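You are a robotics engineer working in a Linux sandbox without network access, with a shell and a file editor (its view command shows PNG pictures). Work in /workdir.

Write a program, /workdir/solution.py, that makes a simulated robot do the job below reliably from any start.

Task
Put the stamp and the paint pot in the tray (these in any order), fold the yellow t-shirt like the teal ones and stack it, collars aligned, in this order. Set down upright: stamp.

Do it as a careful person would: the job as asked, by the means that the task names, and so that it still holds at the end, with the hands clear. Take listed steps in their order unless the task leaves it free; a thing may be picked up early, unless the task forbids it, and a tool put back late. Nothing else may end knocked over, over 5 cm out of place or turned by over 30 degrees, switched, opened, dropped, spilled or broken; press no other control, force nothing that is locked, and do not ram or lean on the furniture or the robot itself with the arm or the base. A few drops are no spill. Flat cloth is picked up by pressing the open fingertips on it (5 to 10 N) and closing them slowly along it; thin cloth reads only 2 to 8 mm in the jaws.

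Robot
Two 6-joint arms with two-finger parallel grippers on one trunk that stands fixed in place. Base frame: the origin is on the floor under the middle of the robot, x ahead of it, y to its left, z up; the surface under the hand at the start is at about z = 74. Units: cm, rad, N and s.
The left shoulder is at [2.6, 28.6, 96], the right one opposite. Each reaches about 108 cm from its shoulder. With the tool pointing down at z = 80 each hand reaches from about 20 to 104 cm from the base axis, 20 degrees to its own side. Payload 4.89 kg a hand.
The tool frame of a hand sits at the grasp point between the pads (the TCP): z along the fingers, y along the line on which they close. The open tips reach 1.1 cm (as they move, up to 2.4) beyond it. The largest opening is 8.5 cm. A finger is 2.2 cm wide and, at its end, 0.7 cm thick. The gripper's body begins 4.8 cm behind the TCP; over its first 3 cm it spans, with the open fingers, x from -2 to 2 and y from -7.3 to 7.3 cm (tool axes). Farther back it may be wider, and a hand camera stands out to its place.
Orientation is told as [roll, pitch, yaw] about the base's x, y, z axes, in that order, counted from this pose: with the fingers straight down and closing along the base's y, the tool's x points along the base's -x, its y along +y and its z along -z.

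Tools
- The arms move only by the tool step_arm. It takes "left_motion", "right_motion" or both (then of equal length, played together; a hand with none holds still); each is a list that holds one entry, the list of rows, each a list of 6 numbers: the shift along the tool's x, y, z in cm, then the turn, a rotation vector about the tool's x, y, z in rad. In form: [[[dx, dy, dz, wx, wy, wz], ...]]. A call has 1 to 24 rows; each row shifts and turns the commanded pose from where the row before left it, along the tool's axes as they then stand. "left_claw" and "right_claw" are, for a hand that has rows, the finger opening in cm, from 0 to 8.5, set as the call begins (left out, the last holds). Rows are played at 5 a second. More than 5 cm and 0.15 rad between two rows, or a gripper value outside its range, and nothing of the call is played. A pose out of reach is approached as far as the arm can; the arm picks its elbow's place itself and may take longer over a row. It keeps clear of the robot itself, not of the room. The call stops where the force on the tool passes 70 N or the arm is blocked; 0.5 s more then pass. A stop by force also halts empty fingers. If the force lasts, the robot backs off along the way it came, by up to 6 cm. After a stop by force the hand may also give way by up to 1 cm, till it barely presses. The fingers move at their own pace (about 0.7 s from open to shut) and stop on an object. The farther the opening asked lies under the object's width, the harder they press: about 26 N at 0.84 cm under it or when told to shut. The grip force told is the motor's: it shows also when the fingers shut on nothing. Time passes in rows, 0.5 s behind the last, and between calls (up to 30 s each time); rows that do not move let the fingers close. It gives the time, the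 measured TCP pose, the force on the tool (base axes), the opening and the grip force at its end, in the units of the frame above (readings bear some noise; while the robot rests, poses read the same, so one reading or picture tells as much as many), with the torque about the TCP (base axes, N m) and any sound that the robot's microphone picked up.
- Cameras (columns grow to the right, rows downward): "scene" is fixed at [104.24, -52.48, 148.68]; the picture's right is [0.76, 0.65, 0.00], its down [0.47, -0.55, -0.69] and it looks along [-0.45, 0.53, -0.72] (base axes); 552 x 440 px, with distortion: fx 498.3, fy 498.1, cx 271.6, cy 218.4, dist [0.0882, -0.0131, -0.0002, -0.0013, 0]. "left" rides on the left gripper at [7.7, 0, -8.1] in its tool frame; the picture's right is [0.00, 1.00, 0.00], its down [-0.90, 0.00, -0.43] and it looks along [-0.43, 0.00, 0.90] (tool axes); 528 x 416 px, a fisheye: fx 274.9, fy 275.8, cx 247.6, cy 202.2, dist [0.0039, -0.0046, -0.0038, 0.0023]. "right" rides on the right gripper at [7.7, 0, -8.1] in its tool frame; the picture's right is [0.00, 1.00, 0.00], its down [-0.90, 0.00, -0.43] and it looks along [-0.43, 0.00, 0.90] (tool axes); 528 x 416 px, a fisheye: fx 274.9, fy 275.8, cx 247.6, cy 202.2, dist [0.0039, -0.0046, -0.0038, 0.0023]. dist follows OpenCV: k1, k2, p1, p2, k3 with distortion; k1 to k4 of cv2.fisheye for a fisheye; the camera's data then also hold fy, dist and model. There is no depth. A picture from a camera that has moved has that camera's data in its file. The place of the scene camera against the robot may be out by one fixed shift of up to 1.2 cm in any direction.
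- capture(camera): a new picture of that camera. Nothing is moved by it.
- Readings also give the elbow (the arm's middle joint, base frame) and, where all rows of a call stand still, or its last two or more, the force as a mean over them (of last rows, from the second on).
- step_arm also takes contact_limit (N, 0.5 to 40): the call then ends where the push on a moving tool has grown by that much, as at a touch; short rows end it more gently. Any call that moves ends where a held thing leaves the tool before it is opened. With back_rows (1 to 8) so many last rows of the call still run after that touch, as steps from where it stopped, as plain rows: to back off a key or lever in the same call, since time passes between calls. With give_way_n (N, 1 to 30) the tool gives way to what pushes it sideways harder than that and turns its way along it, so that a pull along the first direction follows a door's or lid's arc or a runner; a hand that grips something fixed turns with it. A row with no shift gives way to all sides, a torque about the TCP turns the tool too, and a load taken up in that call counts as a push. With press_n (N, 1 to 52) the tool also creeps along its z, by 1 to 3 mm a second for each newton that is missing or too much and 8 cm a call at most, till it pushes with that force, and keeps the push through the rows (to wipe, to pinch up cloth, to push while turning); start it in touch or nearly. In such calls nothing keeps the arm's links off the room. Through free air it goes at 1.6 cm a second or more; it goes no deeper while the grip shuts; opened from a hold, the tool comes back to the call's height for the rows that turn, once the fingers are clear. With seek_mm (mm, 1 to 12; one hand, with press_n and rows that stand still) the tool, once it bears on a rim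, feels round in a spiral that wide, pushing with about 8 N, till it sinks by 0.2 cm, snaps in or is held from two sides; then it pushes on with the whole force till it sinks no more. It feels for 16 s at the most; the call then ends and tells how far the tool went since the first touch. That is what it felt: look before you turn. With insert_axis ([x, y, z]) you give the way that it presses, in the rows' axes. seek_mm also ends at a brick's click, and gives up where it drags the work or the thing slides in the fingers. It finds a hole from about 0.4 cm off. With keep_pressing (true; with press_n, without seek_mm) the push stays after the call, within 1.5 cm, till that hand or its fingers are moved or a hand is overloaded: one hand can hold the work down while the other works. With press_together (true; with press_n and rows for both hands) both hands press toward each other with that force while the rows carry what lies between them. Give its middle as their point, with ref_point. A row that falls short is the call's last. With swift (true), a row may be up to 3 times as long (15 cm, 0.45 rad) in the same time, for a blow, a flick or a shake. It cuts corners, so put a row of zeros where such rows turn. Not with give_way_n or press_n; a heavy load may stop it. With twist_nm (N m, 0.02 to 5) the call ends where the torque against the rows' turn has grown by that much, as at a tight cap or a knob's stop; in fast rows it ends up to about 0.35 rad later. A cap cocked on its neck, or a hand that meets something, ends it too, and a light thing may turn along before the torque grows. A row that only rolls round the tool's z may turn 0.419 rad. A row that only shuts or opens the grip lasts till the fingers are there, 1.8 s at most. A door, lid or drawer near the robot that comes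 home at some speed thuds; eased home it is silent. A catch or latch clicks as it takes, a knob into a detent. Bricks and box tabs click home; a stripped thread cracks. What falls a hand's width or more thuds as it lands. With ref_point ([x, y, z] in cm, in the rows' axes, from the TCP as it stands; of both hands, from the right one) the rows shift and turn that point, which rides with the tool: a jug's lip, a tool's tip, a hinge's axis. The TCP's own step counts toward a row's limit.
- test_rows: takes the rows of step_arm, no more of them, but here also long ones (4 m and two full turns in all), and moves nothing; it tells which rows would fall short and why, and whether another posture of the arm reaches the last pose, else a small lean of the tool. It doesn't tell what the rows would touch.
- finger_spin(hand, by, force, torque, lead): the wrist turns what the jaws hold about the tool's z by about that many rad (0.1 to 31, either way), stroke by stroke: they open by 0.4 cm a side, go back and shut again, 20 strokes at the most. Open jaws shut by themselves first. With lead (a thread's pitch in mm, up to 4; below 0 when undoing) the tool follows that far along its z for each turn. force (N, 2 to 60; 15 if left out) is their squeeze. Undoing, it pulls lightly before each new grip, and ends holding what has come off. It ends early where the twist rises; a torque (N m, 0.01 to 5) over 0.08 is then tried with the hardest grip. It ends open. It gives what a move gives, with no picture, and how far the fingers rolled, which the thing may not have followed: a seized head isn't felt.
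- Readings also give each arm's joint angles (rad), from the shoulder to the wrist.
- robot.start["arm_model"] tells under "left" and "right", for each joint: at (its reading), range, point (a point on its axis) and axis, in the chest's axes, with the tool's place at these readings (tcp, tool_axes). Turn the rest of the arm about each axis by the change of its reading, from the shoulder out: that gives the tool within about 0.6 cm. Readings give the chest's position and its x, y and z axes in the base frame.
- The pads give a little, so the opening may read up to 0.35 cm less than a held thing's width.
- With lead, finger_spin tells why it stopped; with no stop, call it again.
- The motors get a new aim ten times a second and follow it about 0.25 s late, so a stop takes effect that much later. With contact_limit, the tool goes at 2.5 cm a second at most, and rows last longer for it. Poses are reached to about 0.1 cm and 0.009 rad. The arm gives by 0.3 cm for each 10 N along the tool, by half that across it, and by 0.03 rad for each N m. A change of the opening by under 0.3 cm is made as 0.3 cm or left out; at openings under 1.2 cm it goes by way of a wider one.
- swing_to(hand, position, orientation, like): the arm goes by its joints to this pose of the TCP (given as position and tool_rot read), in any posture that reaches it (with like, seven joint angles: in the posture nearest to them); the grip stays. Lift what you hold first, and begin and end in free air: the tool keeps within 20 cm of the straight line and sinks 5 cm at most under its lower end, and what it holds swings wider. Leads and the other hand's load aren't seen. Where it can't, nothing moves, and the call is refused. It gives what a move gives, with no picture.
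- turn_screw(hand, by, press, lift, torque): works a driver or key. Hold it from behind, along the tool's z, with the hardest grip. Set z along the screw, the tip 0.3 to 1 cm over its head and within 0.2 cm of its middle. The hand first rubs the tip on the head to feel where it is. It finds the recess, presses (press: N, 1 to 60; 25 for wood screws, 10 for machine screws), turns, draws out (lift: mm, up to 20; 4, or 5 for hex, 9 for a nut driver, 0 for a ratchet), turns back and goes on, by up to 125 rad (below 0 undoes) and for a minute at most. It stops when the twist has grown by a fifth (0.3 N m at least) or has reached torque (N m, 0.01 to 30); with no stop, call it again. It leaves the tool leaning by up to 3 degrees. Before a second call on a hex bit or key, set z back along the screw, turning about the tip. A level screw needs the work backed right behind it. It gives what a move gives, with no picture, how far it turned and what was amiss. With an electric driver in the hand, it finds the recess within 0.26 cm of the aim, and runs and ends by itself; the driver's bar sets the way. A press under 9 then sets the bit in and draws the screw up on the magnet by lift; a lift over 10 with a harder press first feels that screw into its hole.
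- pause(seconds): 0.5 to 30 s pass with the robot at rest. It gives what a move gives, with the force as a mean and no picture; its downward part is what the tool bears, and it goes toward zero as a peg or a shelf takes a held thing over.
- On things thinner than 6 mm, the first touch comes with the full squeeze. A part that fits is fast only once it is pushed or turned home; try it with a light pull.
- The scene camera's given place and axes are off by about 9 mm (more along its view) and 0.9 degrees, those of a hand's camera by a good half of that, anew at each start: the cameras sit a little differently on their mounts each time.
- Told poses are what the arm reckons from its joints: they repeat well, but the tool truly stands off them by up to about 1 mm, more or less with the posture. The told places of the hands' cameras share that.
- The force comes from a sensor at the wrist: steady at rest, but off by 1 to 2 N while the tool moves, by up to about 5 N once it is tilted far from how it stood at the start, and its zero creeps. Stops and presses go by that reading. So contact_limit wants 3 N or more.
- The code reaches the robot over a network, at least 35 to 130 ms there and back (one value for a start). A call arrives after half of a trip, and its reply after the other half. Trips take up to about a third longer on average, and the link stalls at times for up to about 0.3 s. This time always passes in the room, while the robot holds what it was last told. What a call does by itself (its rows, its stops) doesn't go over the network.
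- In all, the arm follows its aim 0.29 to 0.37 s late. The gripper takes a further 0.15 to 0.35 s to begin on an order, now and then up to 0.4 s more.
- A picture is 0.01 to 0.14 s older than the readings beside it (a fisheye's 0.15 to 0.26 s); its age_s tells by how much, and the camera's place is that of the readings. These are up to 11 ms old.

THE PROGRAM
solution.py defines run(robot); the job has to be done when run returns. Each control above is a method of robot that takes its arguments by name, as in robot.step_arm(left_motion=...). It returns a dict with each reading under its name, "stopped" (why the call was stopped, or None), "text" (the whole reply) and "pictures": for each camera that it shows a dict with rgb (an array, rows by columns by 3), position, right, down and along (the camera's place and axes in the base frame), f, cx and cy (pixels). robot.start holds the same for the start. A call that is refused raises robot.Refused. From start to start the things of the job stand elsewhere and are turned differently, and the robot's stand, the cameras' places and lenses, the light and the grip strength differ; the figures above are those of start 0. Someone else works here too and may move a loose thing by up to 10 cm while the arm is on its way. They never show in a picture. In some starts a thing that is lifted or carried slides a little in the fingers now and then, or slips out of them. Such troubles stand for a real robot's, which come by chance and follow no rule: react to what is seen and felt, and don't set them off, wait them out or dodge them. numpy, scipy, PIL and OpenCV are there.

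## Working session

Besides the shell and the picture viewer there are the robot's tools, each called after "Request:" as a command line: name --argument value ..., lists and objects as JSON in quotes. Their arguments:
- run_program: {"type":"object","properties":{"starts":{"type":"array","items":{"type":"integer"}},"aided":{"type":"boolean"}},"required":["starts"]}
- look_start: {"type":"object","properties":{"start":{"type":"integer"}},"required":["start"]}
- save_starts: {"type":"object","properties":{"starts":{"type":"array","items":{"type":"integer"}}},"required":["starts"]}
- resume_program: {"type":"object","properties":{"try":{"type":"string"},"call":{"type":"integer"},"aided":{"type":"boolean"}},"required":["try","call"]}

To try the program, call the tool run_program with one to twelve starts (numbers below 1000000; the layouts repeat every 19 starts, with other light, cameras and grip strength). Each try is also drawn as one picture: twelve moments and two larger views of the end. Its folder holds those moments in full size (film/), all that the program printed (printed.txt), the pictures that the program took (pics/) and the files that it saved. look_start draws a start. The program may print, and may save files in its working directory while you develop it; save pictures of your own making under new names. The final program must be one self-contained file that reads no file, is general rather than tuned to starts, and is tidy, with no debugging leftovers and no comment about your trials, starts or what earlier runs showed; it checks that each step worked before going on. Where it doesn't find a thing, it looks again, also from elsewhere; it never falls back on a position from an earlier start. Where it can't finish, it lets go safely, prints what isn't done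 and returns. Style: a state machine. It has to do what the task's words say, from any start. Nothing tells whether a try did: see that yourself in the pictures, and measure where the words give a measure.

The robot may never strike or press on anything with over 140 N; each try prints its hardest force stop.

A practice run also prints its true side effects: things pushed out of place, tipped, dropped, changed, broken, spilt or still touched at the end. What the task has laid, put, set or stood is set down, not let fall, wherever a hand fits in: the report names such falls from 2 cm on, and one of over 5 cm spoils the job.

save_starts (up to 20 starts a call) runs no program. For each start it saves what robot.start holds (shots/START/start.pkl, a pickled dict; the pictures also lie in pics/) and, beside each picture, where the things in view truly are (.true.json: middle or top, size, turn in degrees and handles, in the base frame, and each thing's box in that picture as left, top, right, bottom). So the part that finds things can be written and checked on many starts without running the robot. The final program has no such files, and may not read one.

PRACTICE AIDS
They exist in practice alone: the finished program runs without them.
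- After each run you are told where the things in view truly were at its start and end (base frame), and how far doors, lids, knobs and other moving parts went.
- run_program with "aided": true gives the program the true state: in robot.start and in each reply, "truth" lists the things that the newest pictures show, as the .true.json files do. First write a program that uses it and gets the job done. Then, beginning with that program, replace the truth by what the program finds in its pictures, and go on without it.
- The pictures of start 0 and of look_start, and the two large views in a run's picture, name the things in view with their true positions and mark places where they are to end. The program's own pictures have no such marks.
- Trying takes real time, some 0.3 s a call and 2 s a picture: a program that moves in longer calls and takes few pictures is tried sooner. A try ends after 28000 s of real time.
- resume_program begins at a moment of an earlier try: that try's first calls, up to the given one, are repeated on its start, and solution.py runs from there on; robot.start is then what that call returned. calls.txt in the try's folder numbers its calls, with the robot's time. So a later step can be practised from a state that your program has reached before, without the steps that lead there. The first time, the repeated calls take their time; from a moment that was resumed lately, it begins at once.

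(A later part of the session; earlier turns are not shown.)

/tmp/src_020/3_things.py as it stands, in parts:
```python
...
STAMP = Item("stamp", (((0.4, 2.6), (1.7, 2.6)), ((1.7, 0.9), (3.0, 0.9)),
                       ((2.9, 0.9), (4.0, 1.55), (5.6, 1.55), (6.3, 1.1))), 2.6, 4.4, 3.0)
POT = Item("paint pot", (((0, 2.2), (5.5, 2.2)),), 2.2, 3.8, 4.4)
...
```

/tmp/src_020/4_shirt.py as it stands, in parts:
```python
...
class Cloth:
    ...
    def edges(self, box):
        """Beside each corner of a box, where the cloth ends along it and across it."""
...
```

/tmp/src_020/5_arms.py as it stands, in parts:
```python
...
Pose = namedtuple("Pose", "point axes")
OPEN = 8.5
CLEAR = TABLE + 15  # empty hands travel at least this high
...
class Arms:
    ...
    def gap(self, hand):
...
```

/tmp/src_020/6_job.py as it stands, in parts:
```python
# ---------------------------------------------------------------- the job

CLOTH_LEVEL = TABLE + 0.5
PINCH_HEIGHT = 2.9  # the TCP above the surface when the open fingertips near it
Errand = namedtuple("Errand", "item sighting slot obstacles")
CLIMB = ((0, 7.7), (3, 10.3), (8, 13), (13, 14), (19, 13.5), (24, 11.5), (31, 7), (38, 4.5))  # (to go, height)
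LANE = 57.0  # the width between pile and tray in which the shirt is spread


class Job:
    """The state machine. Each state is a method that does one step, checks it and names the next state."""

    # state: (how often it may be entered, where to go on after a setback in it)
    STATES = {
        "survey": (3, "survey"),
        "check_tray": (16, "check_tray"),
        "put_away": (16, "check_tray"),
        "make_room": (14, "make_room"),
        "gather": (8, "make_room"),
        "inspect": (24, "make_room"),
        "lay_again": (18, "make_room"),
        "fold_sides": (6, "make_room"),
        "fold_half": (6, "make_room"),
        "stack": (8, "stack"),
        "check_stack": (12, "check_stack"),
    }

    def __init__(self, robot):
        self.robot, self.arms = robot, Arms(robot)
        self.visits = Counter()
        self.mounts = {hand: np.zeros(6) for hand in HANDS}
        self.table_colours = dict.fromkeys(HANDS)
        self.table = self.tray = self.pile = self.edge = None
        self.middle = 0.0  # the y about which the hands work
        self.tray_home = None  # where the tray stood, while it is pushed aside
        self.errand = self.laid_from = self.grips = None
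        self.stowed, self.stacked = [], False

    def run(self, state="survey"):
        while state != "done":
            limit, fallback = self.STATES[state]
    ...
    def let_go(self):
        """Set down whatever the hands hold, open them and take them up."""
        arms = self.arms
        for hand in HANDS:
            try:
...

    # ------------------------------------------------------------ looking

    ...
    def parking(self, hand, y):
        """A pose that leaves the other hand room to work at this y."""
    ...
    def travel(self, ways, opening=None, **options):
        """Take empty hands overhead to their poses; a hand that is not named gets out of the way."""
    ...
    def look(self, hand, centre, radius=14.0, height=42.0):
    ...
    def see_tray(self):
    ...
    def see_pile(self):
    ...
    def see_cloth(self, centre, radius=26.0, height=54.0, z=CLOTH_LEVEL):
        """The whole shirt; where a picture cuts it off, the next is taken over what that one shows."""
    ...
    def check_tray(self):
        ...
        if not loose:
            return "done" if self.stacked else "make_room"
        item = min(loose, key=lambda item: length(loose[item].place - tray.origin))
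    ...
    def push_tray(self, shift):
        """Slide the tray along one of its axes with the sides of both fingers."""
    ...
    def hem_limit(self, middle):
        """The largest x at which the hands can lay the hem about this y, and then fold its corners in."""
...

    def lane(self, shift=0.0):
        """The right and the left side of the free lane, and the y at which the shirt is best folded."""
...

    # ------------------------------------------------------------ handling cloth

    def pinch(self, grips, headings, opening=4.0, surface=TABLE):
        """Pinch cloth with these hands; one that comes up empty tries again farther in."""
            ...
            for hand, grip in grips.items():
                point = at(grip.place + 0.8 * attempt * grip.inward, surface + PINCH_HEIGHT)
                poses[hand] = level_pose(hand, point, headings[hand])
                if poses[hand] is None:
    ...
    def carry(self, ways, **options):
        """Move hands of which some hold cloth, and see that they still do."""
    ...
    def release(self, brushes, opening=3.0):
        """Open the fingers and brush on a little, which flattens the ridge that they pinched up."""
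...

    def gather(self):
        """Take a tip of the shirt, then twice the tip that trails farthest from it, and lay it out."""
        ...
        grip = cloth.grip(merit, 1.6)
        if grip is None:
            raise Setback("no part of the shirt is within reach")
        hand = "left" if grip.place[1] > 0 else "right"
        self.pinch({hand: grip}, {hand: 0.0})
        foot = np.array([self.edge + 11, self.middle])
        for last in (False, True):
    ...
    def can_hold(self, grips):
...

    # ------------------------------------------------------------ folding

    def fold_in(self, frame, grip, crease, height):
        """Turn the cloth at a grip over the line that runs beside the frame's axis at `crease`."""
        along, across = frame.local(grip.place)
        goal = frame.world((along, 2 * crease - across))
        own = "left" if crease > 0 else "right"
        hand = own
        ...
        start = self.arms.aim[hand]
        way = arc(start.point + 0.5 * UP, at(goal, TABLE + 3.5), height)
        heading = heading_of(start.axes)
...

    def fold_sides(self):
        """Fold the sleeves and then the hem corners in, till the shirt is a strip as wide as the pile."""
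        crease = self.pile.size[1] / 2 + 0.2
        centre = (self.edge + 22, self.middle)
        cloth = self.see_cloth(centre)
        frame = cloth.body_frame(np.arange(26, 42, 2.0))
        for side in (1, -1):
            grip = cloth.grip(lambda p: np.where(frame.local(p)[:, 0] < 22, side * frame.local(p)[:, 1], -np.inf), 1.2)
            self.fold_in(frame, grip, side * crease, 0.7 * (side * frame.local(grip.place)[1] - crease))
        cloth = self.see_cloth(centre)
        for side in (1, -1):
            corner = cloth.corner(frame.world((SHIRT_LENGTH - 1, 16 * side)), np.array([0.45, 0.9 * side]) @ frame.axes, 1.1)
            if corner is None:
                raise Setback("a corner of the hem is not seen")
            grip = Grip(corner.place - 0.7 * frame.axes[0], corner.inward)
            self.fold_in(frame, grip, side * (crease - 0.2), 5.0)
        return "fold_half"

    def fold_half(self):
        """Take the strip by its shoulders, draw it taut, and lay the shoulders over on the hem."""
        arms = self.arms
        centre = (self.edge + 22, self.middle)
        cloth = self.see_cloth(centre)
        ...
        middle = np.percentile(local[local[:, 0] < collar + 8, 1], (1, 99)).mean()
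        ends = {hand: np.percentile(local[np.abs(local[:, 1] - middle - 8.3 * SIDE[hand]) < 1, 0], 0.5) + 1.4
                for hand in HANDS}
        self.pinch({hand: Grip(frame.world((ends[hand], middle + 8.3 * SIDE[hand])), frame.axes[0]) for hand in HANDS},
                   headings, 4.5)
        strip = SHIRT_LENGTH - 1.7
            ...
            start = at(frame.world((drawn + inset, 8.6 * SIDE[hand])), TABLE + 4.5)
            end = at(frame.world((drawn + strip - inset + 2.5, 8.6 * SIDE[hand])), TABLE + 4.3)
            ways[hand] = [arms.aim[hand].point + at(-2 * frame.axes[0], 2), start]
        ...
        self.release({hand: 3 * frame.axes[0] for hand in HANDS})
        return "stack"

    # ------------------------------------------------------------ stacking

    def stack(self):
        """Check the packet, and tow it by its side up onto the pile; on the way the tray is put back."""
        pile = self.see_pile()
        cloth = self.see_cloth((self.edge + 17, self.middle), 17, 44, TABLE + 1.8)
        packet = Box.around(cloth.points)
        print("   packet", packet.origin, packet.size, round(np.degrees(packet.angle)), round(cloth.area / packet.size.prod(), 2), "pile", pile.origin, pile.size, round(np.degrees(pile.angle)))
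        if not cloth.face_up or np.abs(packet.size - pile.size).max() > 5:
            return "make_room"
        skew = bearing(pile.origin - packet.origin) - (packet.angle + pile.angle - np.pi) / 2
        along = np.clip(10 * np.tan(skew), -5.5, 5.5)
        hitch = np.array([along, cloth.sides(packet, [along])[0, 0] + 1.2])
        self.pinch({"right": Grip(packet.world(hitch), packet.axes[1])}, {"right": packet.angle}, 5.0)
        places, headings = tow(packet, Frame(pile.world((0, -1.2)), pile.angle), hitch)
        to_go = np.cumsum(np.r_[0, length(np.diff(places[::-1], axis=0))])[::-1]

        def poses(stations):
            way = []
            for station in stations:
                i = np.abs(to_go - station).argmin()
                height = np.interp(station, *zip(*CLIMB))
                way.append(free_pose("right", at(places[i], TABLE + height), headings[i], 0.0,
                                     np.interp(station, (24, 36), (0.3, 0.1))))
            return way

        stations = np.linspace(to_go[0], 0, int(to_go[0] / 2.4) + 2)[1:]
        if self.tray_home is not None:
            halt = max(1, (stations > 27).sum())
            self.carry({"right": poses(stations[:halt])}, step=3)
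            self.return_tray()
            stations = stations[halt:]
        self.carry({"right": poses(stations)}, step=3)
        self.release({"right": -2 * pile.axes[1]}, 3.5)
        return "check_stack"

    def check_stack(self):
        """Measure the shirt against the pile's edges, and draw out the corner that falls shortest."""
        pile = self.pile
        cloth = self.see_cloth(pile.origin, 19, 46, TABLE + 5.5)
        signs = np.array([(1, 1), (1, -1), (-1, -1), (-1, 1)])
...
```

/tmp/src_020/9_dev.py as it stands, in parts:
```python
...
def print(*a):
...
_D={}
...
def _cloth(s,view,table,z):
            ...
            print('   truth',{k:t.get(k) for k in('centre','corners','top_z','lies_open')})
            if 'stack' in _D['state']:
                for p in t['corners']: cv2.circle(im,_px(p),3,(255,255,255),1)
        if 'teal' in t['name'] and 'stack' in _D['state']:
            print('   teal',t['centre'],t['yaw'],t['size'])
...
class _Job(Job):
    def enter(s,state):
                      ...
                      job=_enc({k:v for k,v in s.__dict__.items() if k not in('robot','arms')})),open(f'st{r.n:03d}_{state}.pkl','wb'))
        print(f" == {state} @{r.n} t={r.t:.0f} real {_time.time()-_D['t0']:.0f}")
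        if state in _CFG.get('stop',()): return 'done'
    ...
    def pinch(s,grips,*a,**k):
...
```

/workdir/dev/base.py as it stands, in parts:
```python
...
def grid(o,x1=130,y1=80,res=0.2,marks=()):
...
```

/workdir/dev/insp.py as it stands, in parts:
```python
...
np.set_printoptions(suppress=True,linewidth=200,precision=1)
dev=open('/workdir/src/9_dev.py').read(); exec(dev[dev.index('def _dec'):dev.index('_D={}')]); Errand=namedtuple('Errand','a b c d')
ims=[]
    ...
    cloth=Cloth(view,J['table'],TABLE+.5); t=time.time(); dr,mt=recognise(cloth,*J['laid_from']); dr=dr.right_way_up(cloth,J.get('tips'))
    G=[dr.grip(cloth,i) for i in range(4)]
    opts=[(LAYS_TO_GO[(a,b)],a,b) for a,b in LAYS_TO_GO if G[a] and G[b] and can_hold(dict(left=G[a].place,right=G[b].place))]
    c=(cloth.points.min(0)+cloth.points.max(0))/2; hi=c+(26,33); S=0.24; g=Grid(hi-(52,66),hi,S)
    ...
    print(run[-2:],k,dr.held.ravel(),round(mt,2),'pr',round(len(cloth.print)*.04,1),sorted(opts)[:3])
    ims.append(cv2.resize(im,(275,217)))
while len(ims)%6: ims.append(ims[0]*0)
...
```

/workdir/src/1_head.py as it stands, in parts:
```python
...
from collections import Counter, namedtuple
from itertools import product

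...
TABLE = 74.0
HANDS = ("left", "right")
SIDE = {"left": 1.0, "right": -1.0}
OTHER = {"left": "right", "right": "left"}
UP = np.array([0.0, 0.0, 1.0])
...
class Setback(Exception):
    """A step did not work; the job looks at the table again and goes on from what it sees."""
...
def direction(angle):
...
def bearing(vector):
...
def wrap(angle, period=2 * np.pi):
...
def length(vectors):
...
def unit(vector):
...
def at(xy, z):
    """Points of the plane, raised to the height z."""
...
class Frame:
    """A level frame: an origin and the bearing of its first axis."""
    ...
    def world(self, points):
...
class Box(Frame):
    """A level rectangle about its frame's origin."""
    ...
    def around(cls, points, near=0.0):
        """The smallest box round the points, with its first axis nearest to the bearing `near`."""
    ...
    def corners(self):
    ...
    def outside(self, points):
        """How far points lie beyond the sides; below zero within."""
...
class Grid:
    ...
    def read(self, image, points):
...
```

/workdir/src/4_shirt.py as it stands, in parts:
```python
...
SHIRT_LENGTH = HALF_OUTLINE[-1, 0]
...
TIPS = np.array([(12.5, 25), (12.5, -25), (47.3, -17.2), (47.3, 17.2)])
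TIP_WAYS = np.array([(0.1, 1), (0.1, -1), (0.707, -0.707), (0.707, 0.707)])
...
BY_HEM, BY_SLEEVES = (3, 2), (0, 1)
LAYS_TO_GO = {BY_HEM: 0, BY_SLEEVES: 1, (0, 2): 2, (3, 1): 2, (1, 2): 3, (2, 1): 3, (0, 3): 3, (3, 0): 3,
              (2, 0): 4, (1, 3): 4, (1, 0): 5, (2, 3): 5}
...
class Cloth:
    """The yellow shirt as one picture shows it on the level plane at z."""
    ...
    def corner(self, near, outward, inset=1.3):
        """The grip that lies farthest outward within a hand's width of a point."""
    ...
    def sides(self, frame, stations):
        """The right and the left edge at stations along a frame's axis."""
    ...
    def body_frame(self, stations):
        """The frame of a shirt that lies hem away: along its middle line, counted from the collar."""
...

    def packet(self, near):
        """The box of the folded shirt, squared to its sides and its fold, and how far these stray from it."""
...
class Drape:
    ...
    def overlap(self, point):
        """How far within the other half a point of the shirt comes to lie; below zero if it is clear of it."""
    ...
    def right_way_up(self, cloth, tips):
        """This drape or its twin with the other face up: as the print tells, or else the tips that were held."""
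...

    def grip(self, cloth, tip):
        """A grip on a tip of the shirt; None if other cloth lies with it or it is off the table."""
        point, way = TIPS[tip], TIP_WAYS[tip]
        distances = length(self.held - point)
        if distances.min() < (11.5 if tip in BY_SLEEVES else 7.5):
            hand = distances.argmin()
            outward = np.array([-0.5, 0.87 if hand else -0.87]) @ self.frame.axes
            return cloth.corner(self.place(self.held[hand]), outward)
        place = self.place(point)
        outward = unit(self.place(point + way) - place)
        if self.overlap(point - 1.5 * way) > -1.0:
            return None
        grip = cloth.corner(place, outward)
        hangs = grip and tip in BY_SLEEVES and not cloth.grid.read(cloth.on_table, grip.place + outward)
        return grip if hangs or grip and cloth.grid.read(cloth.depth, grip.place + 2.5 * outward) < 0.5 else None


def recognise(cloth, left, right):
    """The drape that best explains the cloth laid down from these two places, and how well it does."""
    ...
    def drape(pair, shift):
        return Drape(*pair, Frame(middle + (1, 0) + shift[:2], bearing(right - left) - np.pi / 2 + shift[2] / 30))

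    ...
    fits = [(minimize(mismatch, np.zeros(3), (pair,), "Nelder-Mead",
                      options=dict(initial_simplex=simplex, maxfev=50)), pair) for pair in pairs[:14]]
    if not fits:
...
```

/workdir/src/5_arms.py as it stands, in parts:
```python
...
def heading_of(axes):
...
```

View /workdir/viz/a.png

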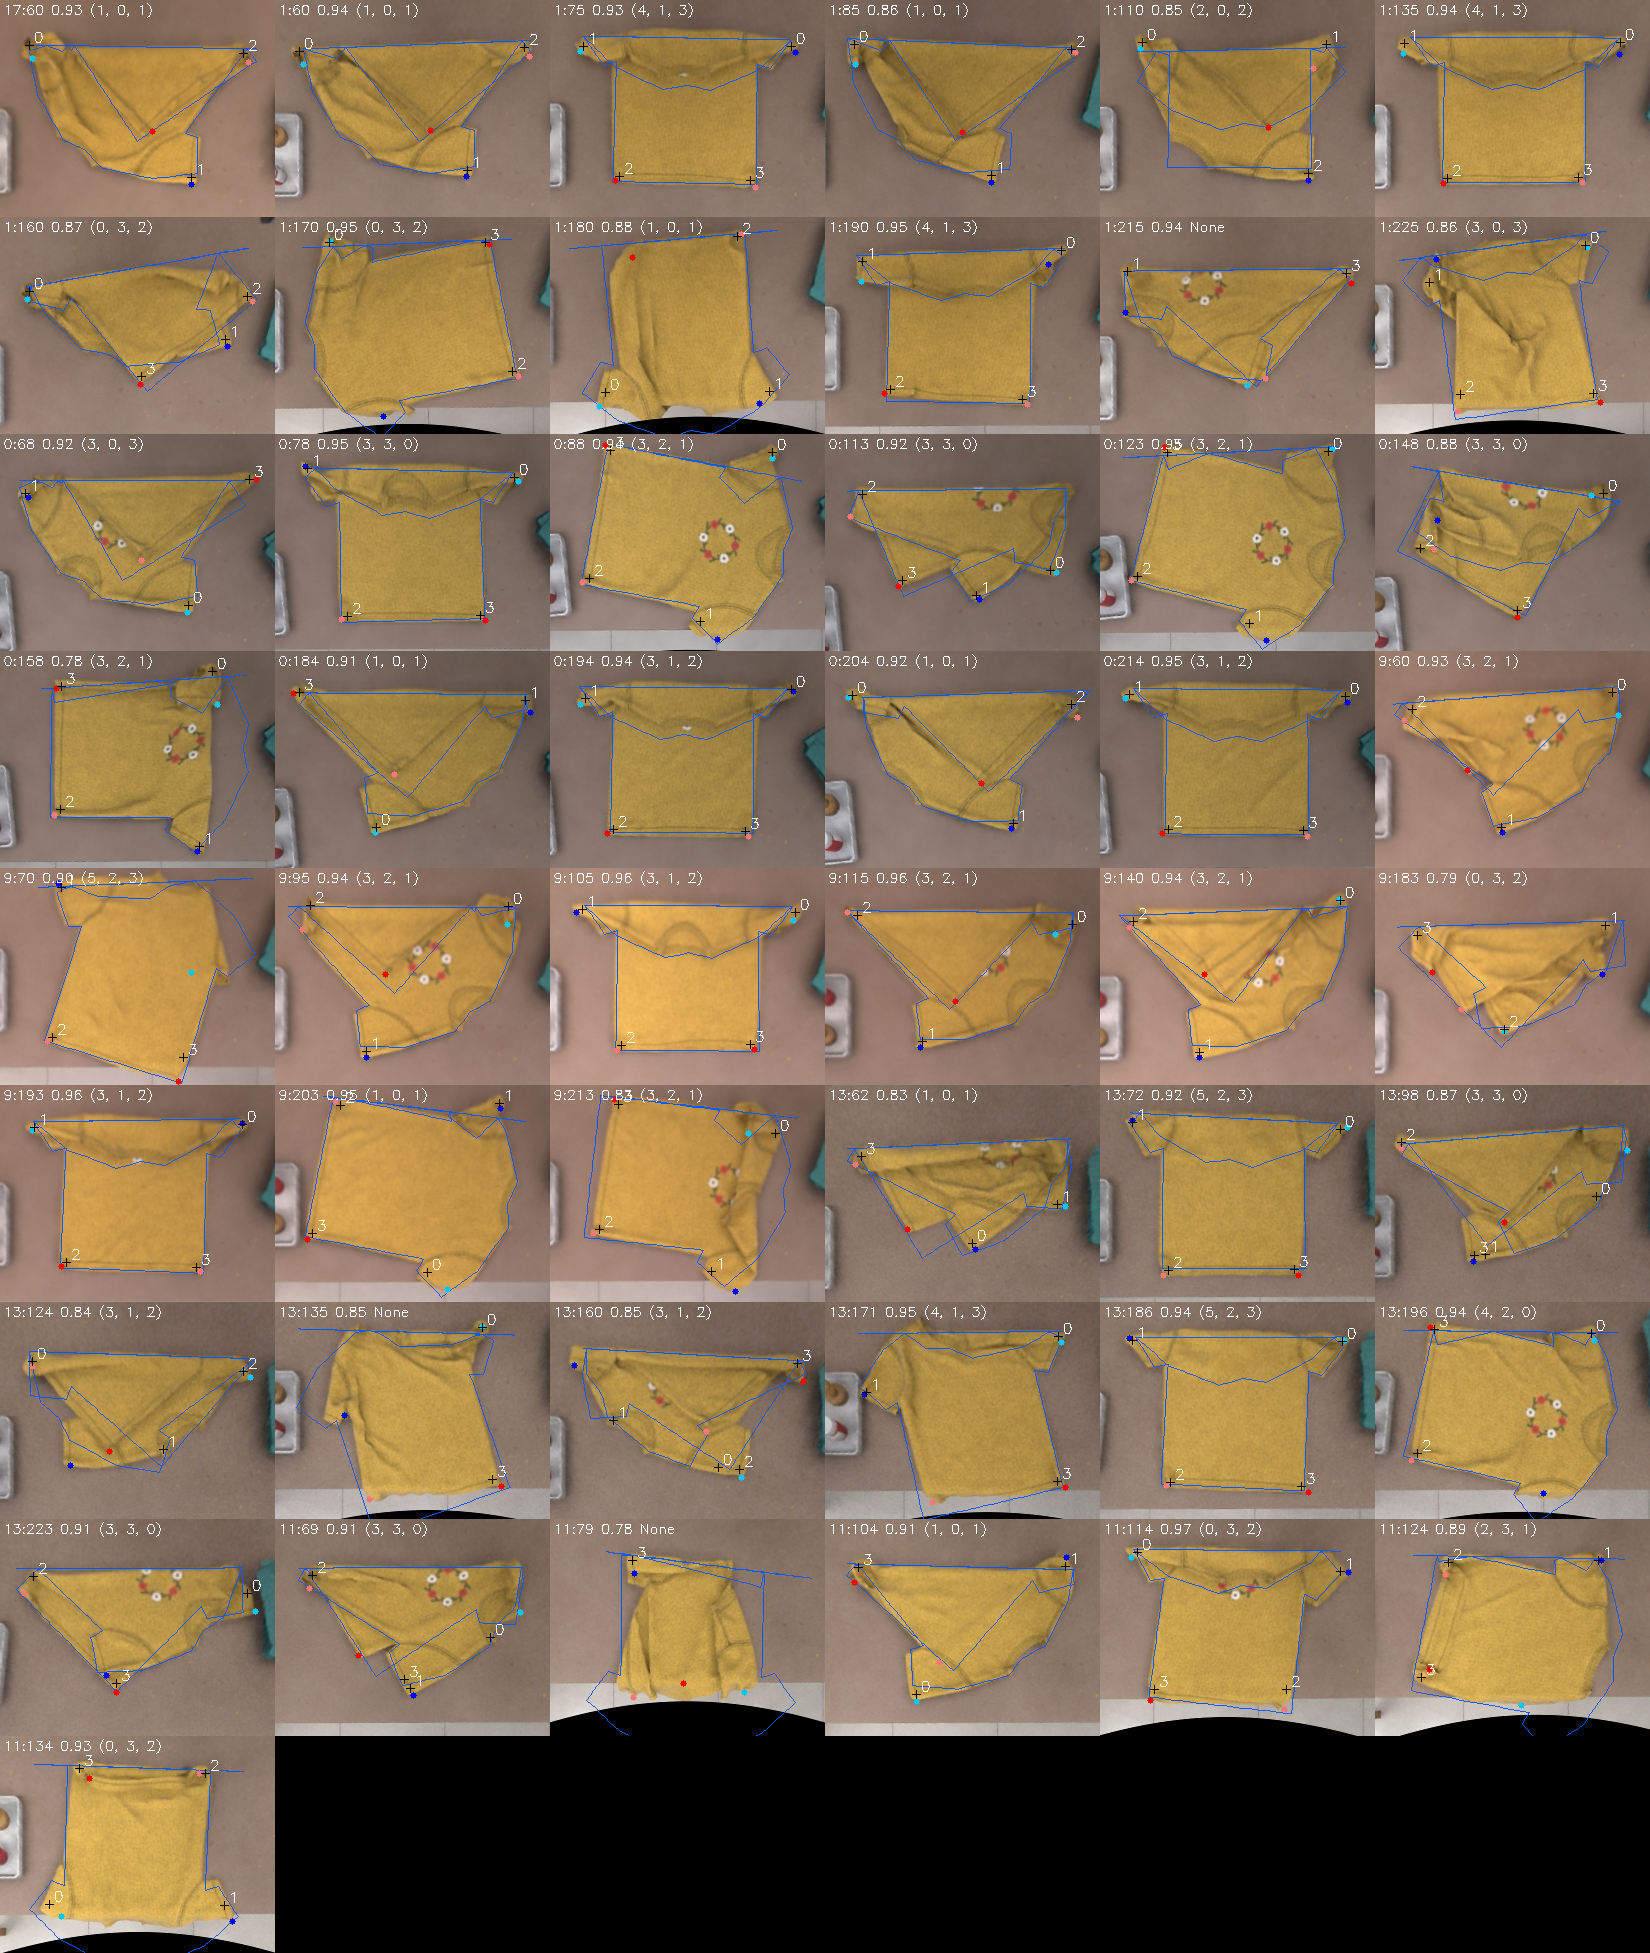

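```bash
cd /workdir; python3 - <<'EOF'
s=open('src/4_shirt.py').read()
s=s.replace("Frame(middle + (1, 0) + shift[:2]","Frame(middle + (2, 0) + shift[:2]").replace("pairs[:14]","pairs[:36]")
s=s.replace('''    def grip(self, cloth, tip):
        """A grip on a tip of the shirt; None if other cloth lies with it or it is off the table."""
        point, way = TIPS[tip], TIP_WAYS[tip]
        distances = length(self.held - point)
        if distances.min() < (11.5 if tip in BY_SLEEVES else 7.5):
            hand = distances.argmin()
            outward = np.array([-0.5, 0.87 if hand else -0.87]) @ self.frame.axes
            return cloth.corner(self.place(self.held[hand]), outward)
        place = self.place(point)
        outward = unit(self.place(point + way) - place)
        if self.overlap(point - 1.5 * way) > -1.0:
            return None
        grip = cloth.corner(place, outward)
        hangs = grip and tip in BY_SLEEVES and not cloth.grid.read(cloth.on_table, grip.place + outward)
        return grip if hangs or grip and cloth.grid.read(cloth.depth, grip.place + 2.5 * outward) < 0.5 else None
''','''    def held_tips(self):
        """For each tip by which the shirt was held, or nearly so, the number of that hand."""
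        distances = length(TIPS[:, None] - self.held)
        return {tip: row.argmin() for tip, row in enumerate(distances) if row.min() < (11.5 if tip in BY_SLEEVES else 7.5)}

    def grips(self, cloth):
        """Grips on the tips that lie on the table with no other cloth."""
        found = {tip: cloth.corner(self.place(self.held[hand]), np.array([-0.5, 1.74 * hand - 0.87]) @ self.frame.axes)
                 for tip, hand in self.held_tips().items()}
        for tip, (point, way) in enumerate(zip(TIPS, TIP_WAYS)):
            if tip in found or self.overlap(point - 1.5 * way) > -1.0:
                continue
            place = self.place(point)
            outward = unit(self.place(point + way) - place)
            grip = cloth.corner(place, outward)
            if grip is None or any(length(grip.place - other.place) < 9 for other in found.values() if other):
                continue
            overhangs = tip in BY_SLEEVES and not cloth.grid.read(cloth.on_table, grip.place + outward)
            if overhangs or cloth.grid.read(cloth.depth, grip.place + 2.5 * outward) < 0.5:
                found[tip] = grip
        return {tip: grip for tip, grip in found.items() if grip}
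''')
open('src/4_shirt.py','w').write(s)

s=open('src/6_job.py').read()
def cut(a,b): return s[s.index(a):s.index(b)]
top='''# ---------------------------------------------------------------- the job

CLOTH_LEVEL = TABLE + 0.5
PILE_TOP = TABLE + 4.2
PINCH_HEIGHT = 2.9  # the TCP above the surface when the open fingertips near it
LANE = 57.0  # the width between pile and tray in which the shirt is spread
HOLD = 16.7  # how far from its fold the folded shirt is carried
# The way of the fingertips (forward, up) that lifts the folded shirt, and the one that unrolls it on the pile.
LIFT = ((-3, 10), (-8, 17), (-12, 24))
UNROLL = ((-20.3, 24), (-18.3, 20), (-12.3, 15), (-6.3, 11), (0, 8), (-0.8, 6.5), (-1.3, 6.2))
Errand = namedtuple("Errand", "item sighting slot obstacles")


class Job:
    """The state machine. Each state is a method that does one step, checks it and names the next state."""

    # state: (how often it may be entered, where to go on after a setback in it, and where once it is given up)
    STATES = {
        "survey": (3, "survey", "done"),
        "check_tray": (16, "check_tray", "done"),
        "put_away": (16, "check_tray", "done"),
        "make_room": (24, "make_room", "return_tray"),
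        "gather": (12, "make_room", "return_tray"),
        "inspect": (48, "make_room", "return_tray"),
        "lay_again": (36, "make_room", "return_tray"),
        "fold_sides": (40, "make_room", "return_tray"),
        "fold_half": (8, "make_room", "return_tray"),
        "check_packet": (24, "make_room", "return_tray"),
        "fetch_pile": (20, "fetch_pile", "return_tray"),
        "stack": (10, "check_packet", "return_tray"),
        "check_stack": (12, "check_packet", "return_tray"),
        "return_tray": (10, "return_tray", "return_pile"),
        "return_pile": (14, "return_pile", "check_tray"),
    }

    def __init__(self, robot):
        self.robot, self.arms = robot, Arms(robot)
        self.visits = Counter()
        self.mounts = {hand: np.zeros(6) for hand in HANDS}
        self.table_colours = dict.fromkeys(HANDS)
        self.table = self.tray = self.pile = self.edge = None
        self.middle = 0.0  # the y about which the hands work
        self.tray_home = self.pile_home = None  # where these stood, while they are pushed aside
        self.errand = None
        self.tips = self.grips = self.laid_from = None  # of the last lay, or the next
        self.body = self.packet = None  # the frame of the flat shirt, and the box of the folded one
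        self.side_folds = 0
        self.stowed, self.stacked, self.shirt_left = [], False, False

    def run(self, state="survey"):
        while state != "done":
            limit, fallback, last_resort = self.STATES[state]
            self.visits[state] += 1
            if self.visits[state] > limit:
                print(f"Giving up '{state}' after {limit} attempts.")
                state = last_resort
                continue
            try:
                state = self.enter(state)
            except (Setback, self.robot.Refused) as trouble:
                print(f"{state}: {trouble}")
                self.let_go()
                state = fallback
        self.let_go()
        undone = [f"the {item.name} is not in the tray" for item in (STAMP, POT) if item.name not in self.stowed]
        undone += ["the yellow t-shirt is not folded and stacked neatly"] * (not self.stacked)
        undone += ["the tray is not back in its place"] * (self.tray_home is not None)
        undone += ["the pile is not back in its place"] * (self.pile_home is not None)
        print("Not done: " + "; ".join(undone) if undone else "Done.")

    def enter(self, state):
        return getattr(self, state)()

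    def let_go(self):
        """Set down whatever the hands hold, open them and take them up."""
        for step in (self.lower_cloth, *(partial(self.set_down, hand) for hand in HANDS)):
            try:
                step()
            except (Setback, self.robot.Refused) as trouble:
                print(f"letting go: {trouble}")

    def lower_cloth(self):
        """Raise hanging cloth clear of the table's edge, and lower it into the lane."""
        arms = self.arms
        hands = [hand for hand in HANDS if arms.holds(hand) and arms.gap(hand) < 2 and arms.aim[hand].point[2] > PILE_TOP + 4]
        if not hands:
            return
        right, left, _ = self.lane()
        ways = {}
        for hand in hands:
            x, y, _ = arms.aim[hand].point
            end = (right + left) / 2 + 12 * SIDE[hand] * (len(hands) - 1)
            ways[hand] = [free_pose(hand, point) for point in ((min(x, self.edge + 12), y, TABLE + 58),
                                                               (self.edge + 13, end, TABLE + 56), (self.edge + 26, end, CLEAR))]
        for hand in set(HANDS) - set(hands):
            arms.move({hand: [arms.overhead(hand, arms.aim[hand])[0], self.parking(hand, arms.aim[OTHER[hand]].point[1])]}, 5.0)
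            ways[hand] = [self.parking(hand, (right + left) / 2 + 10 * SIDE[hand])]
        arms.move(ways)

    def set_down(self, hand):
        arms = self.arms
        if arms.holds(hand):
            arms.move({hand: [at(arms.aim[hand].point, TABLE + PINCH_HEIGHT)]}, contact_limit=5)
        if arms.opening[hand] == 0:
            arms.stay([hand], min(OPEN, arms.gap(hand) + 3))
        if arms.aim[hand].point[2] < CLEAR:
            arms.move({hand: arms.overhead(hand, arms.aim[hand])[:1]})

'''
mid=cut("    # ------------------------------------------------------------ looking","    def lane(self")
mid=mid.replace('return "done" if self.stacked else "make_room"','return "done" if self.shirt_left else "make_room"')
room='''    def pile_in_reach(self):
        """The pile as it stands if both hands can lay the shirt on it, else as it is to be pushed for that."""
        pile = self.pile
        for way in range(50):
            goal = Box(pile.origin + way * direction(2.05), max(pile.angle, min(0.0, pile.angle + 0.015 * way)), pile.size)
            if reaches("left", *side_hold("left", goal, (4.0 + 1.5 * (way > 0), 8.6), 6.0)):
                return goal
        raise Setback("the pile cannot be brought within reach")

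    def lane(self, shift=0.0):
        """The right and the left side of the free lane, and the y at which the shirt is best folded."""
        right, left = self.pile.corners()[:, 1].max(), self.tray.corners()[:, 1].min() + shift
        least = max(right + 24, self.pile_in_reach().corners()[:, 1].max() + 16)
        return right, left, max(least, min(0.0, left - 27))

    def make_room(self):
        """Push the tray aside if the lane beside the pile is too narrow or too far to one side."""
        def roomy(shift):
            right, left, middle = self.lane(shift)
            return left > max(right + LANE - 4, middle + 26) and (middle > -1 or self.hem_limit(middle) > self.edge + 35)

        if roomy(0):
            return "gather"
        tray = self.see_tray()
        way = max([*tray.axes, *-tray.axes], key=lambda axis: axis[1])
        spare = self.table.corners()[:, 1].max() - tray.corners()[:, 1].max() - 4
        shift = way / way[1] * min(spare, next((shift + 4 for shift in range(30) if roomy(shift)), 30))
        if shift[1] < 2:
            return "gather"
        self.tray_home = tray.origin if self.tray_home is None else self.tray_home
        self.push_tray(shift)
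        self.see_tray()
        return "make_room"

'''
cloth=cut("    # ------------------------------------------------------------ handling cloth","    def gather(self)")
cloth=cloth.replace("def pinch(self, grips, headings, opening=4.0, surface=TABLE):","def pinch(self, grips, headings, opening=4.0):")
cloth=cloth.replace("""                point = at(grip.place + 0.8 * attempt * grip.inward, surface + PINCH_HEIGHT)
""","""                surface = PILE_TOP if self.pile.outside(grip.place) < 2 else TABLE
                point = at(grip.place + 0.8 * attempt * grip.inward, surface + PINCH_HEIGHT)
""")
gather=cut("    def gather(self)","        foot = np.array([self.edge + 11, self.middle])")
gather=gather.replace("        arms = self.arms\n","")+'''        self.take_trailing_tip(OTHER[hand])
        self.arms.stay([hand], 6.0)
        self.take_trailing_tip(hand)
        self.tips = None
        return self.lay_out({hand: 0.0 for hand in HANDS})

    def take_trailing_tip(self, hand):
        """Let the shirt hang from the other hand, draw it out over the table, and pinch the tip that trails."""
        holder = OTHER[hand]
        foot = np.array([self.edge + 11, self.middle])
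        way = [at((self.arms.aim[holder].point[:2] + foot) / 2, TABLE + 28), at(foot, TABLE + 56)]
        for aside, height in ((16, 22), (22, 12)):
            above = foot + (22, aside * SIDE[holder])
            self.carry({holder: [free_pose(holder, point) for point in (*way, at(above, TABLE + height))],
                        hand: [self.parking(hand, self.middle + 6 * SIDE[hand])]})
            cloth = Cloth(self.look(hand, foot + (0, 8 * SIDE[hand]), 15, 42), self.table, CLOTH_LEVEL)
            grip = cloth.grip(lambda p: np.where((p - above) @ (foot - above) > 0, length(p - above), -np.inf), 1.4)
            if grip and can_hold({holder: above, hand: grip.place}):
                return self.pinch({hand: grip}, {hand: 0.0})
            way = []
        raise Setback("no tip of the shirt trails far enough from the hand")

    def lay_out(self, headings):
        """Hang the shirt from both hands, stretch it, and draw it over the table's edge till it lies."""
        arms, edge = self.arms, self.edge
        right, left, best = self.lane()
        self.middle = best if self.tips == BY_HEM else (right + left) / 2
        span = length(np.subtract(*TIPS[list(self.tips)])) if self.tips else 58
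        half = min(length(arms.aim["left"].point - arms.aim["right"].point) / 2 - 1.5, span / 2 - 3.5, 21)

        def abreast(stations, half):
            return {hand: [free_pose(hand, (x, self.middle + SIDE[hand] * half, z), headings[hand])
                           for x, z in stations] for hand in HANDS}

        start = np.mean([arms.aim[hand].point[0] for hand in HANDS])
        ways = abreast([((start + edge + 12) / 2, TABLE + 26), (edge + 7, TABLE + 50)], half)
        self.carry({hand: [arms.aim[hand].point - 4 * arms.aim[hand].axes[:, 2], *ways[hand]] for hand in HANDS})
        self.carry({hand: [arms.aim[hand].point + (0, SIDE[hand] * (span / 2 + 1 - half), 0)] for hand in HANDS},
                   step=1, contact_limit=3)
        half = (arms.aim["left"].point[1] - arms.aim["right"].point[1]) / 2 - 0.9
        reach = min(farthest(hand, self.middle + SIDE[hand] * half) for hand in HANDS)
        if self.tips == BY_HEM:
            end = min(self.hem_limit(self.middle), edge + SHIRT_LENGTH + 2)
        elif self.tips == BY_SLEEVES:
            end = min(reach - 1, edge + 43)
        else:  # a tip that is let go here is to be taken again
            end = min(reach - 1, np.clip(reach - 5, edge + 34, edge + 39))
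        low = TABLE + (3.3 if half < (left - right) / 2 - 5 else 6.5)
        self.carry(abreast([(edge - 10, TABLE + 46), (edge - 10, TABLE + 14), (edge + 12, TABLE + 9),
                            (end - 1, low + 1.7), (end, low)], half))
        self.laid_from = [arms.aim[hand].point[:2] for hand in HANDS]
        self.release({hand: np.array([1.0, SIDE[hand]]) for hand in HANDS}, 2.5)
        return "inspect"

    def inspect(self):
        """Recognise how the shirt lies, and choose the two tips that bring it nearest to flat and face down."""
        cloth = self.see_cloth((self.edge + 22, self.middle))
        drape, match = recognise(cloth, *self.laid_from)
        if match < 0.75:
            return "gather"
        drape = drape.right_way_up(cloth, self.tips)
        held = drape.held_tips()
        by_hem = held == dict(zip(BY_HEM, (0, 1)))
        if by_hem and match > 0.86 and cloth.lies_flat():
            self.body, self.side_folds = cloth.body_frame(np.arange(26, 42, 2.0)), 0
            return "fold_sides"
        grips = drape.grips(cloth)
        choices = [tips for tips in LAYS_TO_GO if set(tips) <= set(grips) and tuple(held.get(tip) for tip in tips) != (0, 1)
                   and can_hold({hand: grips[tip].place for hand, tip in zip(HANDS, tips)})]
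        if not choices:
            return "gather"
        self.tips = min(choices, key=lambda tips: LAYS_TO_GO[tips] + 0.5 * held.keys().isdisjoint(tips))
        self.grips = {hand: grips[tip] for hand, tip in zip(HANDS, self.tips)}
        return "lay_again"

    def lay_again(self):
        """Pinch the two chosen tips and lay the shirt out from them."""
        line = bearing(self.grips["left"].place - self.grips["right"].place)
        self.pinch(self.grips, {hand: easy_heading(hand, line) for hand in HANDS})
        swing = wrap(np.pi / 2 - line)
        return self.lay_out({hand: np.clip(wrap(heading_of(self.arms.aim[hand].axes)) + swing, -1.7, 1.7) for hand in HANDS})

'''
fold=cut("    # ------------------------------------------------------------ folding","    def fold_sides(self)")+'''    def fold_sides(self):
        """Fold in the sleeves or else the hem's corners, whichever make the shirt wider than the pile."""
        crease, frame = self.pile.size[1] / 2 - 0.1, self.body
        cloth = self.see_cloth((self.edge + 22, self.middle))
        along, across = frame.local(cloth.points).T
        for start, end, slant, inset in ((-9, 21, 0.0, 1.2), (38, 56, 0.35, 1.1)):
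            zone = across[(along > start) & (along < end)]
            if len(zone) == 0 or self.side_folds > 8:
                raise Setback("the sides of the shirt do not stay folded")
            if np.ptp(zone) < 2 * crease + 3:
                continue
            for side in (side for side in (1, -1) if (side * zone).max() > crease + 1.5):
                def merit(places):
                    local = frame.local(places)
                    return np.where((local[:, 0] > start) & (local[:, 0] < end), local @ (slant, side), -np.inf)

                self.side_folds += 1
                self.fold_in(frame, cloth.grip(merit, inset), side * (crease - 0.6 * slant))
            return "fold_sides"
        return "fold_half"

'''
fold=fold.replace("def fold_in(self, frame, grip, crease, height):","def fold_in(self, frame, grip, crease):")
fold=fold.replace("""        along, across = frame.local(grip.place)
        goal = frame.world((along, 2 * crease - across))
""","""        if grip is None:
            raise Setback("the cloth that is to be folded in is off the table")
        along, across = frame.local(grip.place)
        goal = frame.world((along, np.sign(crease) * min(2 * abs(crease) - abs(across), abs(crease) - 1.5)))
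""").replace("at(goal, TABLE + 3.5), height)","at(goal, TABLE + 3.5), min(0.7 * abs(across - crease) + 1.5, 9.0))")
half=cut("    def fold_half(self)","    # ------------------------------------------------------------ stacking")
half=half.replace("8.3 *","8.6 *").replace("0.5) + 1.4","0.5) + 1.7").replace("headings, 4.5)","headings, 5.0)").replace("strip - inset + 2.5","strip - inset + 1.5").replace('return "stack"','return "check_packet"')
stack='''    # ------------------------------------------------------------ stacking

    def see_packet(self, centre, surface, angle):
        """Measure the folded shirt; tells whether it is neat, print up and of the pile's size."""
        cloth = self.see_cloth(centre, 18, 45, surface + 1.5)
        if not cloth.face_up or Box.around(cloth.points).size.max() > 33:
            return False
        self.packet, stray = cloth.packet(angle)
        excess = self.packet.size - self.pile.size - (1.2, 0.6)
        print("   packet", self.packet.origin, self.packet.size, round(np.degrees(self.packet.angle)), "fill", round(cloth.area / self.packet.size.prod(), 2), "stray", round(stray, 1), "excess", excess, "print", self.packet.local(cloth.print.mean(0)))
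        return np.abs(excess).max() < 3.2 and stray < 2.6

    def check_packet(self):
        return "fetch_pile" if self.see_packet((self.edge + 17, self.middle), TABLE, 0.0) else "make_room"

    def push_pile(self, goal):
        """Push the pile a stretch toward a goal with the shut fingertips, low on a side; off centre it turns too."""
        pile, shift = self.pile, goal.origin - self.pile.origin
        quarter = max((0, 1, -1), key=lambda quarter: direction(pile.angle + quarter * np.pi / 2) @ shift)
        face = Frame(pile.origin, pile.angle + quarter * np.pi / 2)
        depth, width = (pile.size[::-1] if quarter else pile.size) / 2
        slant = np.clip(wrap(bearing(shift) - face.angle), -0.45, 0.45)
        way = direction(face.angle + slant)
        offset = -depth * np.tan(slant) - 230 * wrap(goal.angle - pile.angle) / max(length(shift), 10)
        touch = face.world((-depth - 1.0, np.clip(offset, 2.5 - width, width - 2.5)))
        stations = [touch + distance * way for distance in (-3.5, np.clip(way @ shift, 3, 14))]
        heading = easy_heading("right", bearing(way))
        lean = 0.55 * np.cos(heading - bearing(way))
        axes = min((free_pose("right", at(place, TABLE + 2.5), heading, lean).axes for place in stations),
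                   key=lambda axes: -axes[2, 2])
        start, end = (fingertips_at(at(place, TABLE + 1.25), axes).point for place in stations)
        self.travel({"right": [Pose(start + 6 * UP, axes)]}, 0.0)
        if self.arms.move({"right": [start]}, contact_limit=5):
            raise Setback("the fingers met something beside the pile")
        self.arms.move({"right": [end, end - at(2.5 * way, -0.5)]}, step=1.5)

    def fetch_pile(self):
        """Push the pile toward the middle till both hands reach it."""
        pile = self.see_pile()
        goal = self.pile_in_reach()
        print("   pile", pile.origin, np.degrees(pile.angle).round(), "goal", goal.origin, np.degrees(goal.angle).round())
        if length(goal.origin - pile.origin) < 0.5:
            return "stack"
        self.pile_home = self.pile_home or pile
        self.push_pile(goal)
        self.pile = goal if length(goal.origin - pile.origin) < 14 else Box((pile.origin + goal.origin) / 2, pile.angle, pile.size)
        return "fetch_pile"

    def stack(self):
        """Scoop up both sides of the folded shirt below its shoulders, and unroll it on the pile, fold first."""
        arms, pile = self.arms, self.pile
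        on_pile = pile.outside(self.packet.origin) < 0
        surface = PILE_TOP if on_pile else TABLE
        if not self.see_packet(self.packet.origin, surface, self.packet.angle):
            return "make_room"
        packet, raised = self.packet, surface - TABLE
        places = {hand: np.array([HOLD - packet.size[0] / 2, SIDE[hand] * (packet.size[1] / 2 - 0.9)]) for hand in HANDS}
        for lean in np.arange(0, 0.66, 0.05):
            poses = {hand: side_hold(hand, packet, places[hand], raised + 1.5, lean, 0.25) for hand in HANDS}
            if all(reaches(hand, *pose) for hand, pose in poses.items()):
                break
        self.travel({hand: [pose] for hand, pose in poses.items()}, 5.0)
        arms.stay(HANDS, rows=3, press_n=7)
        arms.move({hand: [arms.aim[hand].point - at(SIDE[hand] * packet.axes[1], 0)] for hand in HANDS}, 2.4,
                  step=0.25, press_n=7)
        arms.stay(HANDS, rows=3, press_n=7)
        arms.stay(HANDS, 0, press_n=7)
        if not all(arms.holds(hand) and arms.gap(hand) < 1.3 for hand in HANDS):
            raise Setback("the fingers do not get hold of the folded shirt")
        places = {hand: packet.local((pose.point + FINGERTIPS * pose.axes[:, 2])[:2]) for hand, pose in arms.aim.items()}
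        self.carry({hand: [side_hold(hand, frame, places[hand] + (forward, 0), height)
                           for frame, way in ((packet, LIFT), (pile, UNROLL)) for forward, height in way]
                    for hand in HANDS}, step=3)
        arms.stay(HANDS, 2.5)
        arms.move({hand: [arms.aim[hand].point + at(aside * SIDE[hand] * pile.axes[1], up) for aside, up in ((2, 0.3), (3, 4))]
                   for hand in HANDS}, step=1.5)
        return "check_stack"

    def check_stack(self):
        """Measure the shirt against the pile's edges."""
        pile = self.pile
        if not self.see_packet(pile.origin, PILE_TOP, pile.angle):
            return "make_room"
        packet = self.packet
        misses = pile.local(packet.corners()) - pile.local(Box(pile.origin, pile.angle, pile.size + (1.2, 0.6)).corners())
        print("   misses", misses.round(1).tolist())
        if np.abs(misses).max() > 2.6:
            return "stack"
        self.stacked = True
        if self.pile_home is not None:  # from here on the pile is known by the shirt on it
            self.pile_home = Frame(self.pile_home.world(pile.local(packet.origin)), self.pile_home.angle)
        return "return_tray"

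    # ------------------------------------------------------------ putting things back

    def return_tray(self):
        """Push the tray back to where it stood."""
        self.shirt_left = True
        if self.tray_home is not None:
            shift = self.tray_home - self.see_tray().origin
            if length(shift) > 2.5:
                way = max([*self.tray.axes, *-self.tray.axes], key=lambda axis: axis @ shift)
                self.push_tray(way * (way @ shift))
                return "return_tray"
        self.tray_home = None
        return "return_pile"

    def return_pile(self):
        """Push the pile back to where it stood."""
        home, pile = self.pile_home, self.pile
        if home is not None:
            if self.stacked:
                seen = Box.around(self.see_cloth(pile.origin, 19, 46, PILE_TOP + 1.5).points, pile.angle)
                self.pile = pile = Box(seen.origin, seen.angle, pile.size)
            else:
                pile = self.see_pile()
            print("   pile", pile.origin, np.degrees(pile.angle).round(), "home", home.origin, np.degrees(home.angle).round())
            shift = home.origin - pile.origin
            if length(shift) > 2.2 or abs(wrap(home.angle - pile.angle)) > 0.3:
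                self.push_pile(home)
                self.pile = Box(pile.origin + unit(shift) * min(length(shift), 13), pile.angle, pile.size)
                return "return_pile"
        self.pile_home = None
        return "check_tray"


def run(robot):
    Job(robot).run()
'''
open('src/6_job.py','w').write(top+mid+room+cloth+gather+fold+half+stack)
s=open('src/1_head.py').read().replace("from itertools import product","from functools import partial\nfrom itertools import product")
open('src/1_head.py','w').write(s)
s=open('src/4_shirt.py').read()
s=s.replace('''    def packet(self, near):''','''    def lies_flat(self):
        """Whether a shirt that lies hem away has its full width and length, and both sleeves out."""
        stations = np.arange(26, 42, 2.0)
        frame = self.body_frame(stations)
        widths = np.diff(self.sides(frame, stations))
        along, across = frame.local(self.points).T
        armpits = [along[(side * across > 19) & (along < 32)].max(initial=-9) for side in (1, -1)]
        print("   flat", widths.min().round(1), widths.max().round(1), np.round(armpits, 1), np.degrees(frame.angle).round())
        return widths.min() > 31.5 and widths.max() < 36.5 and min(armpits) > 14 and np.mean(armpits) < 23

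    def packet(self, near):''')
open('src/4_shirt.py','w').write(s)
s=open('dev/insp.py').read().replace("G=[dr.grip(cloth,i) for i in range(4)]","G=[dr.grips(cloth).get(i) for i in range(4)]; held=dr.held_tips()").replace("(LAYS_TO_GO[(a,b)],a,b)","(LAYS_TO_GO[(a,b)]+.5*held.keys().isdisjoint((a,b)),a,b)").replace("ims.append(cv2","held=={3:0,2:1} and cloth.lies_flat(); ims.append(cv2")
open('dev/insp.py','w').write(s)
s=open('src/9_dev.py').read()
s=s.replace("if 'stack' in _D['state']:","if 'stack' in _D['state'] or 'pile' in _D['state']:").replace("and 'stack' in _D['state']:","and ('stack' in _D['state'] or 'pile' in _D['state']):")
s=s.replace("print(f\" == {state} @{r.n} t={r.t:.0f} real {_time.time()-_D['t0']:.0f}\")","print(f\" == {state} @{r.n} t={r.t:.0f} real {_time.time()-_D['t0']:.0f}\",s.tips if state=='lay_again' else '')")
open('src/9_dev.py','w').write(s)
EOF
dev/build.sh "{}"; time python3 dev/insp.py runs/020_start{17,1,0,9,13,11} > /tmp/insp.txt; grep -A1 -B1 flat /tmp/insp.txt; grep -E "^(t1 (110|215)|t9 183|13 (62|98|124|160|223)|11 69)" /tmp/insp.txt
```

```text
1580 solution.py
11 79 [ 47.3  10.3  43.7 -17.2] 0.78 pr 0.0 []
   flat 22.0 31.0 [-9. -9.] 1.0
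11 104 [ 43.7  17.2  10.1 -22.4] 0.91 pr 0.0 [(1.0, 0, 1)]
--
11 134 [ 47.3  17.2  47.3 -17.2] 0.94 pr 0.0 [(0.0, 3, 2), (1.5, 0, 1), (2.0, 0, 2)]
   flat 33.2 33.3 [16.7 22.1] -6.0
t1 110 [ 16.   22.5  40.1 -17.1] 0.87 pr 0.0 [(1.0, 0, 1)]
t1 215 [  5.2 -17.2  43.7  17.2] 0.94 pr 5.3 []
t9 183 [ 36.5  17.1   7.6 -19.8] 0.8 pr 0.0 [(0.5, 3, 2), (1.0, 0, 1), (2.0, 3, 1)]
13 62 [47.3 10.3  1.3 -8.6] 0.83 pr 0.3 [(1.5, 0, 1), (3.5, 2, 1)]
13 98 [ 43.7 -17.2  10.1  22.4] 0.94 pr 1.7 []
13 124 [ 36.5  17.1  10.1 -22.4] 0.86 pr 0.0 [(1.0, 0, 1), (3.0, 2, 1)]
13 160 [ 10.1 -22.4  40.1  17.1] 0.89 pr 1.5 []
13 223 [ 40.1 -17.1   5.2  17.2] 0.91 pr 4.8 [(3.0, 3, 0)]
11 69 [ 47.3 -13.8   3.9  14.3] 0.91 pr 9.3 [(5.5, 1, 0)]
real	0m47.521s
user	0m45.215s
sys	0m3.164s
```

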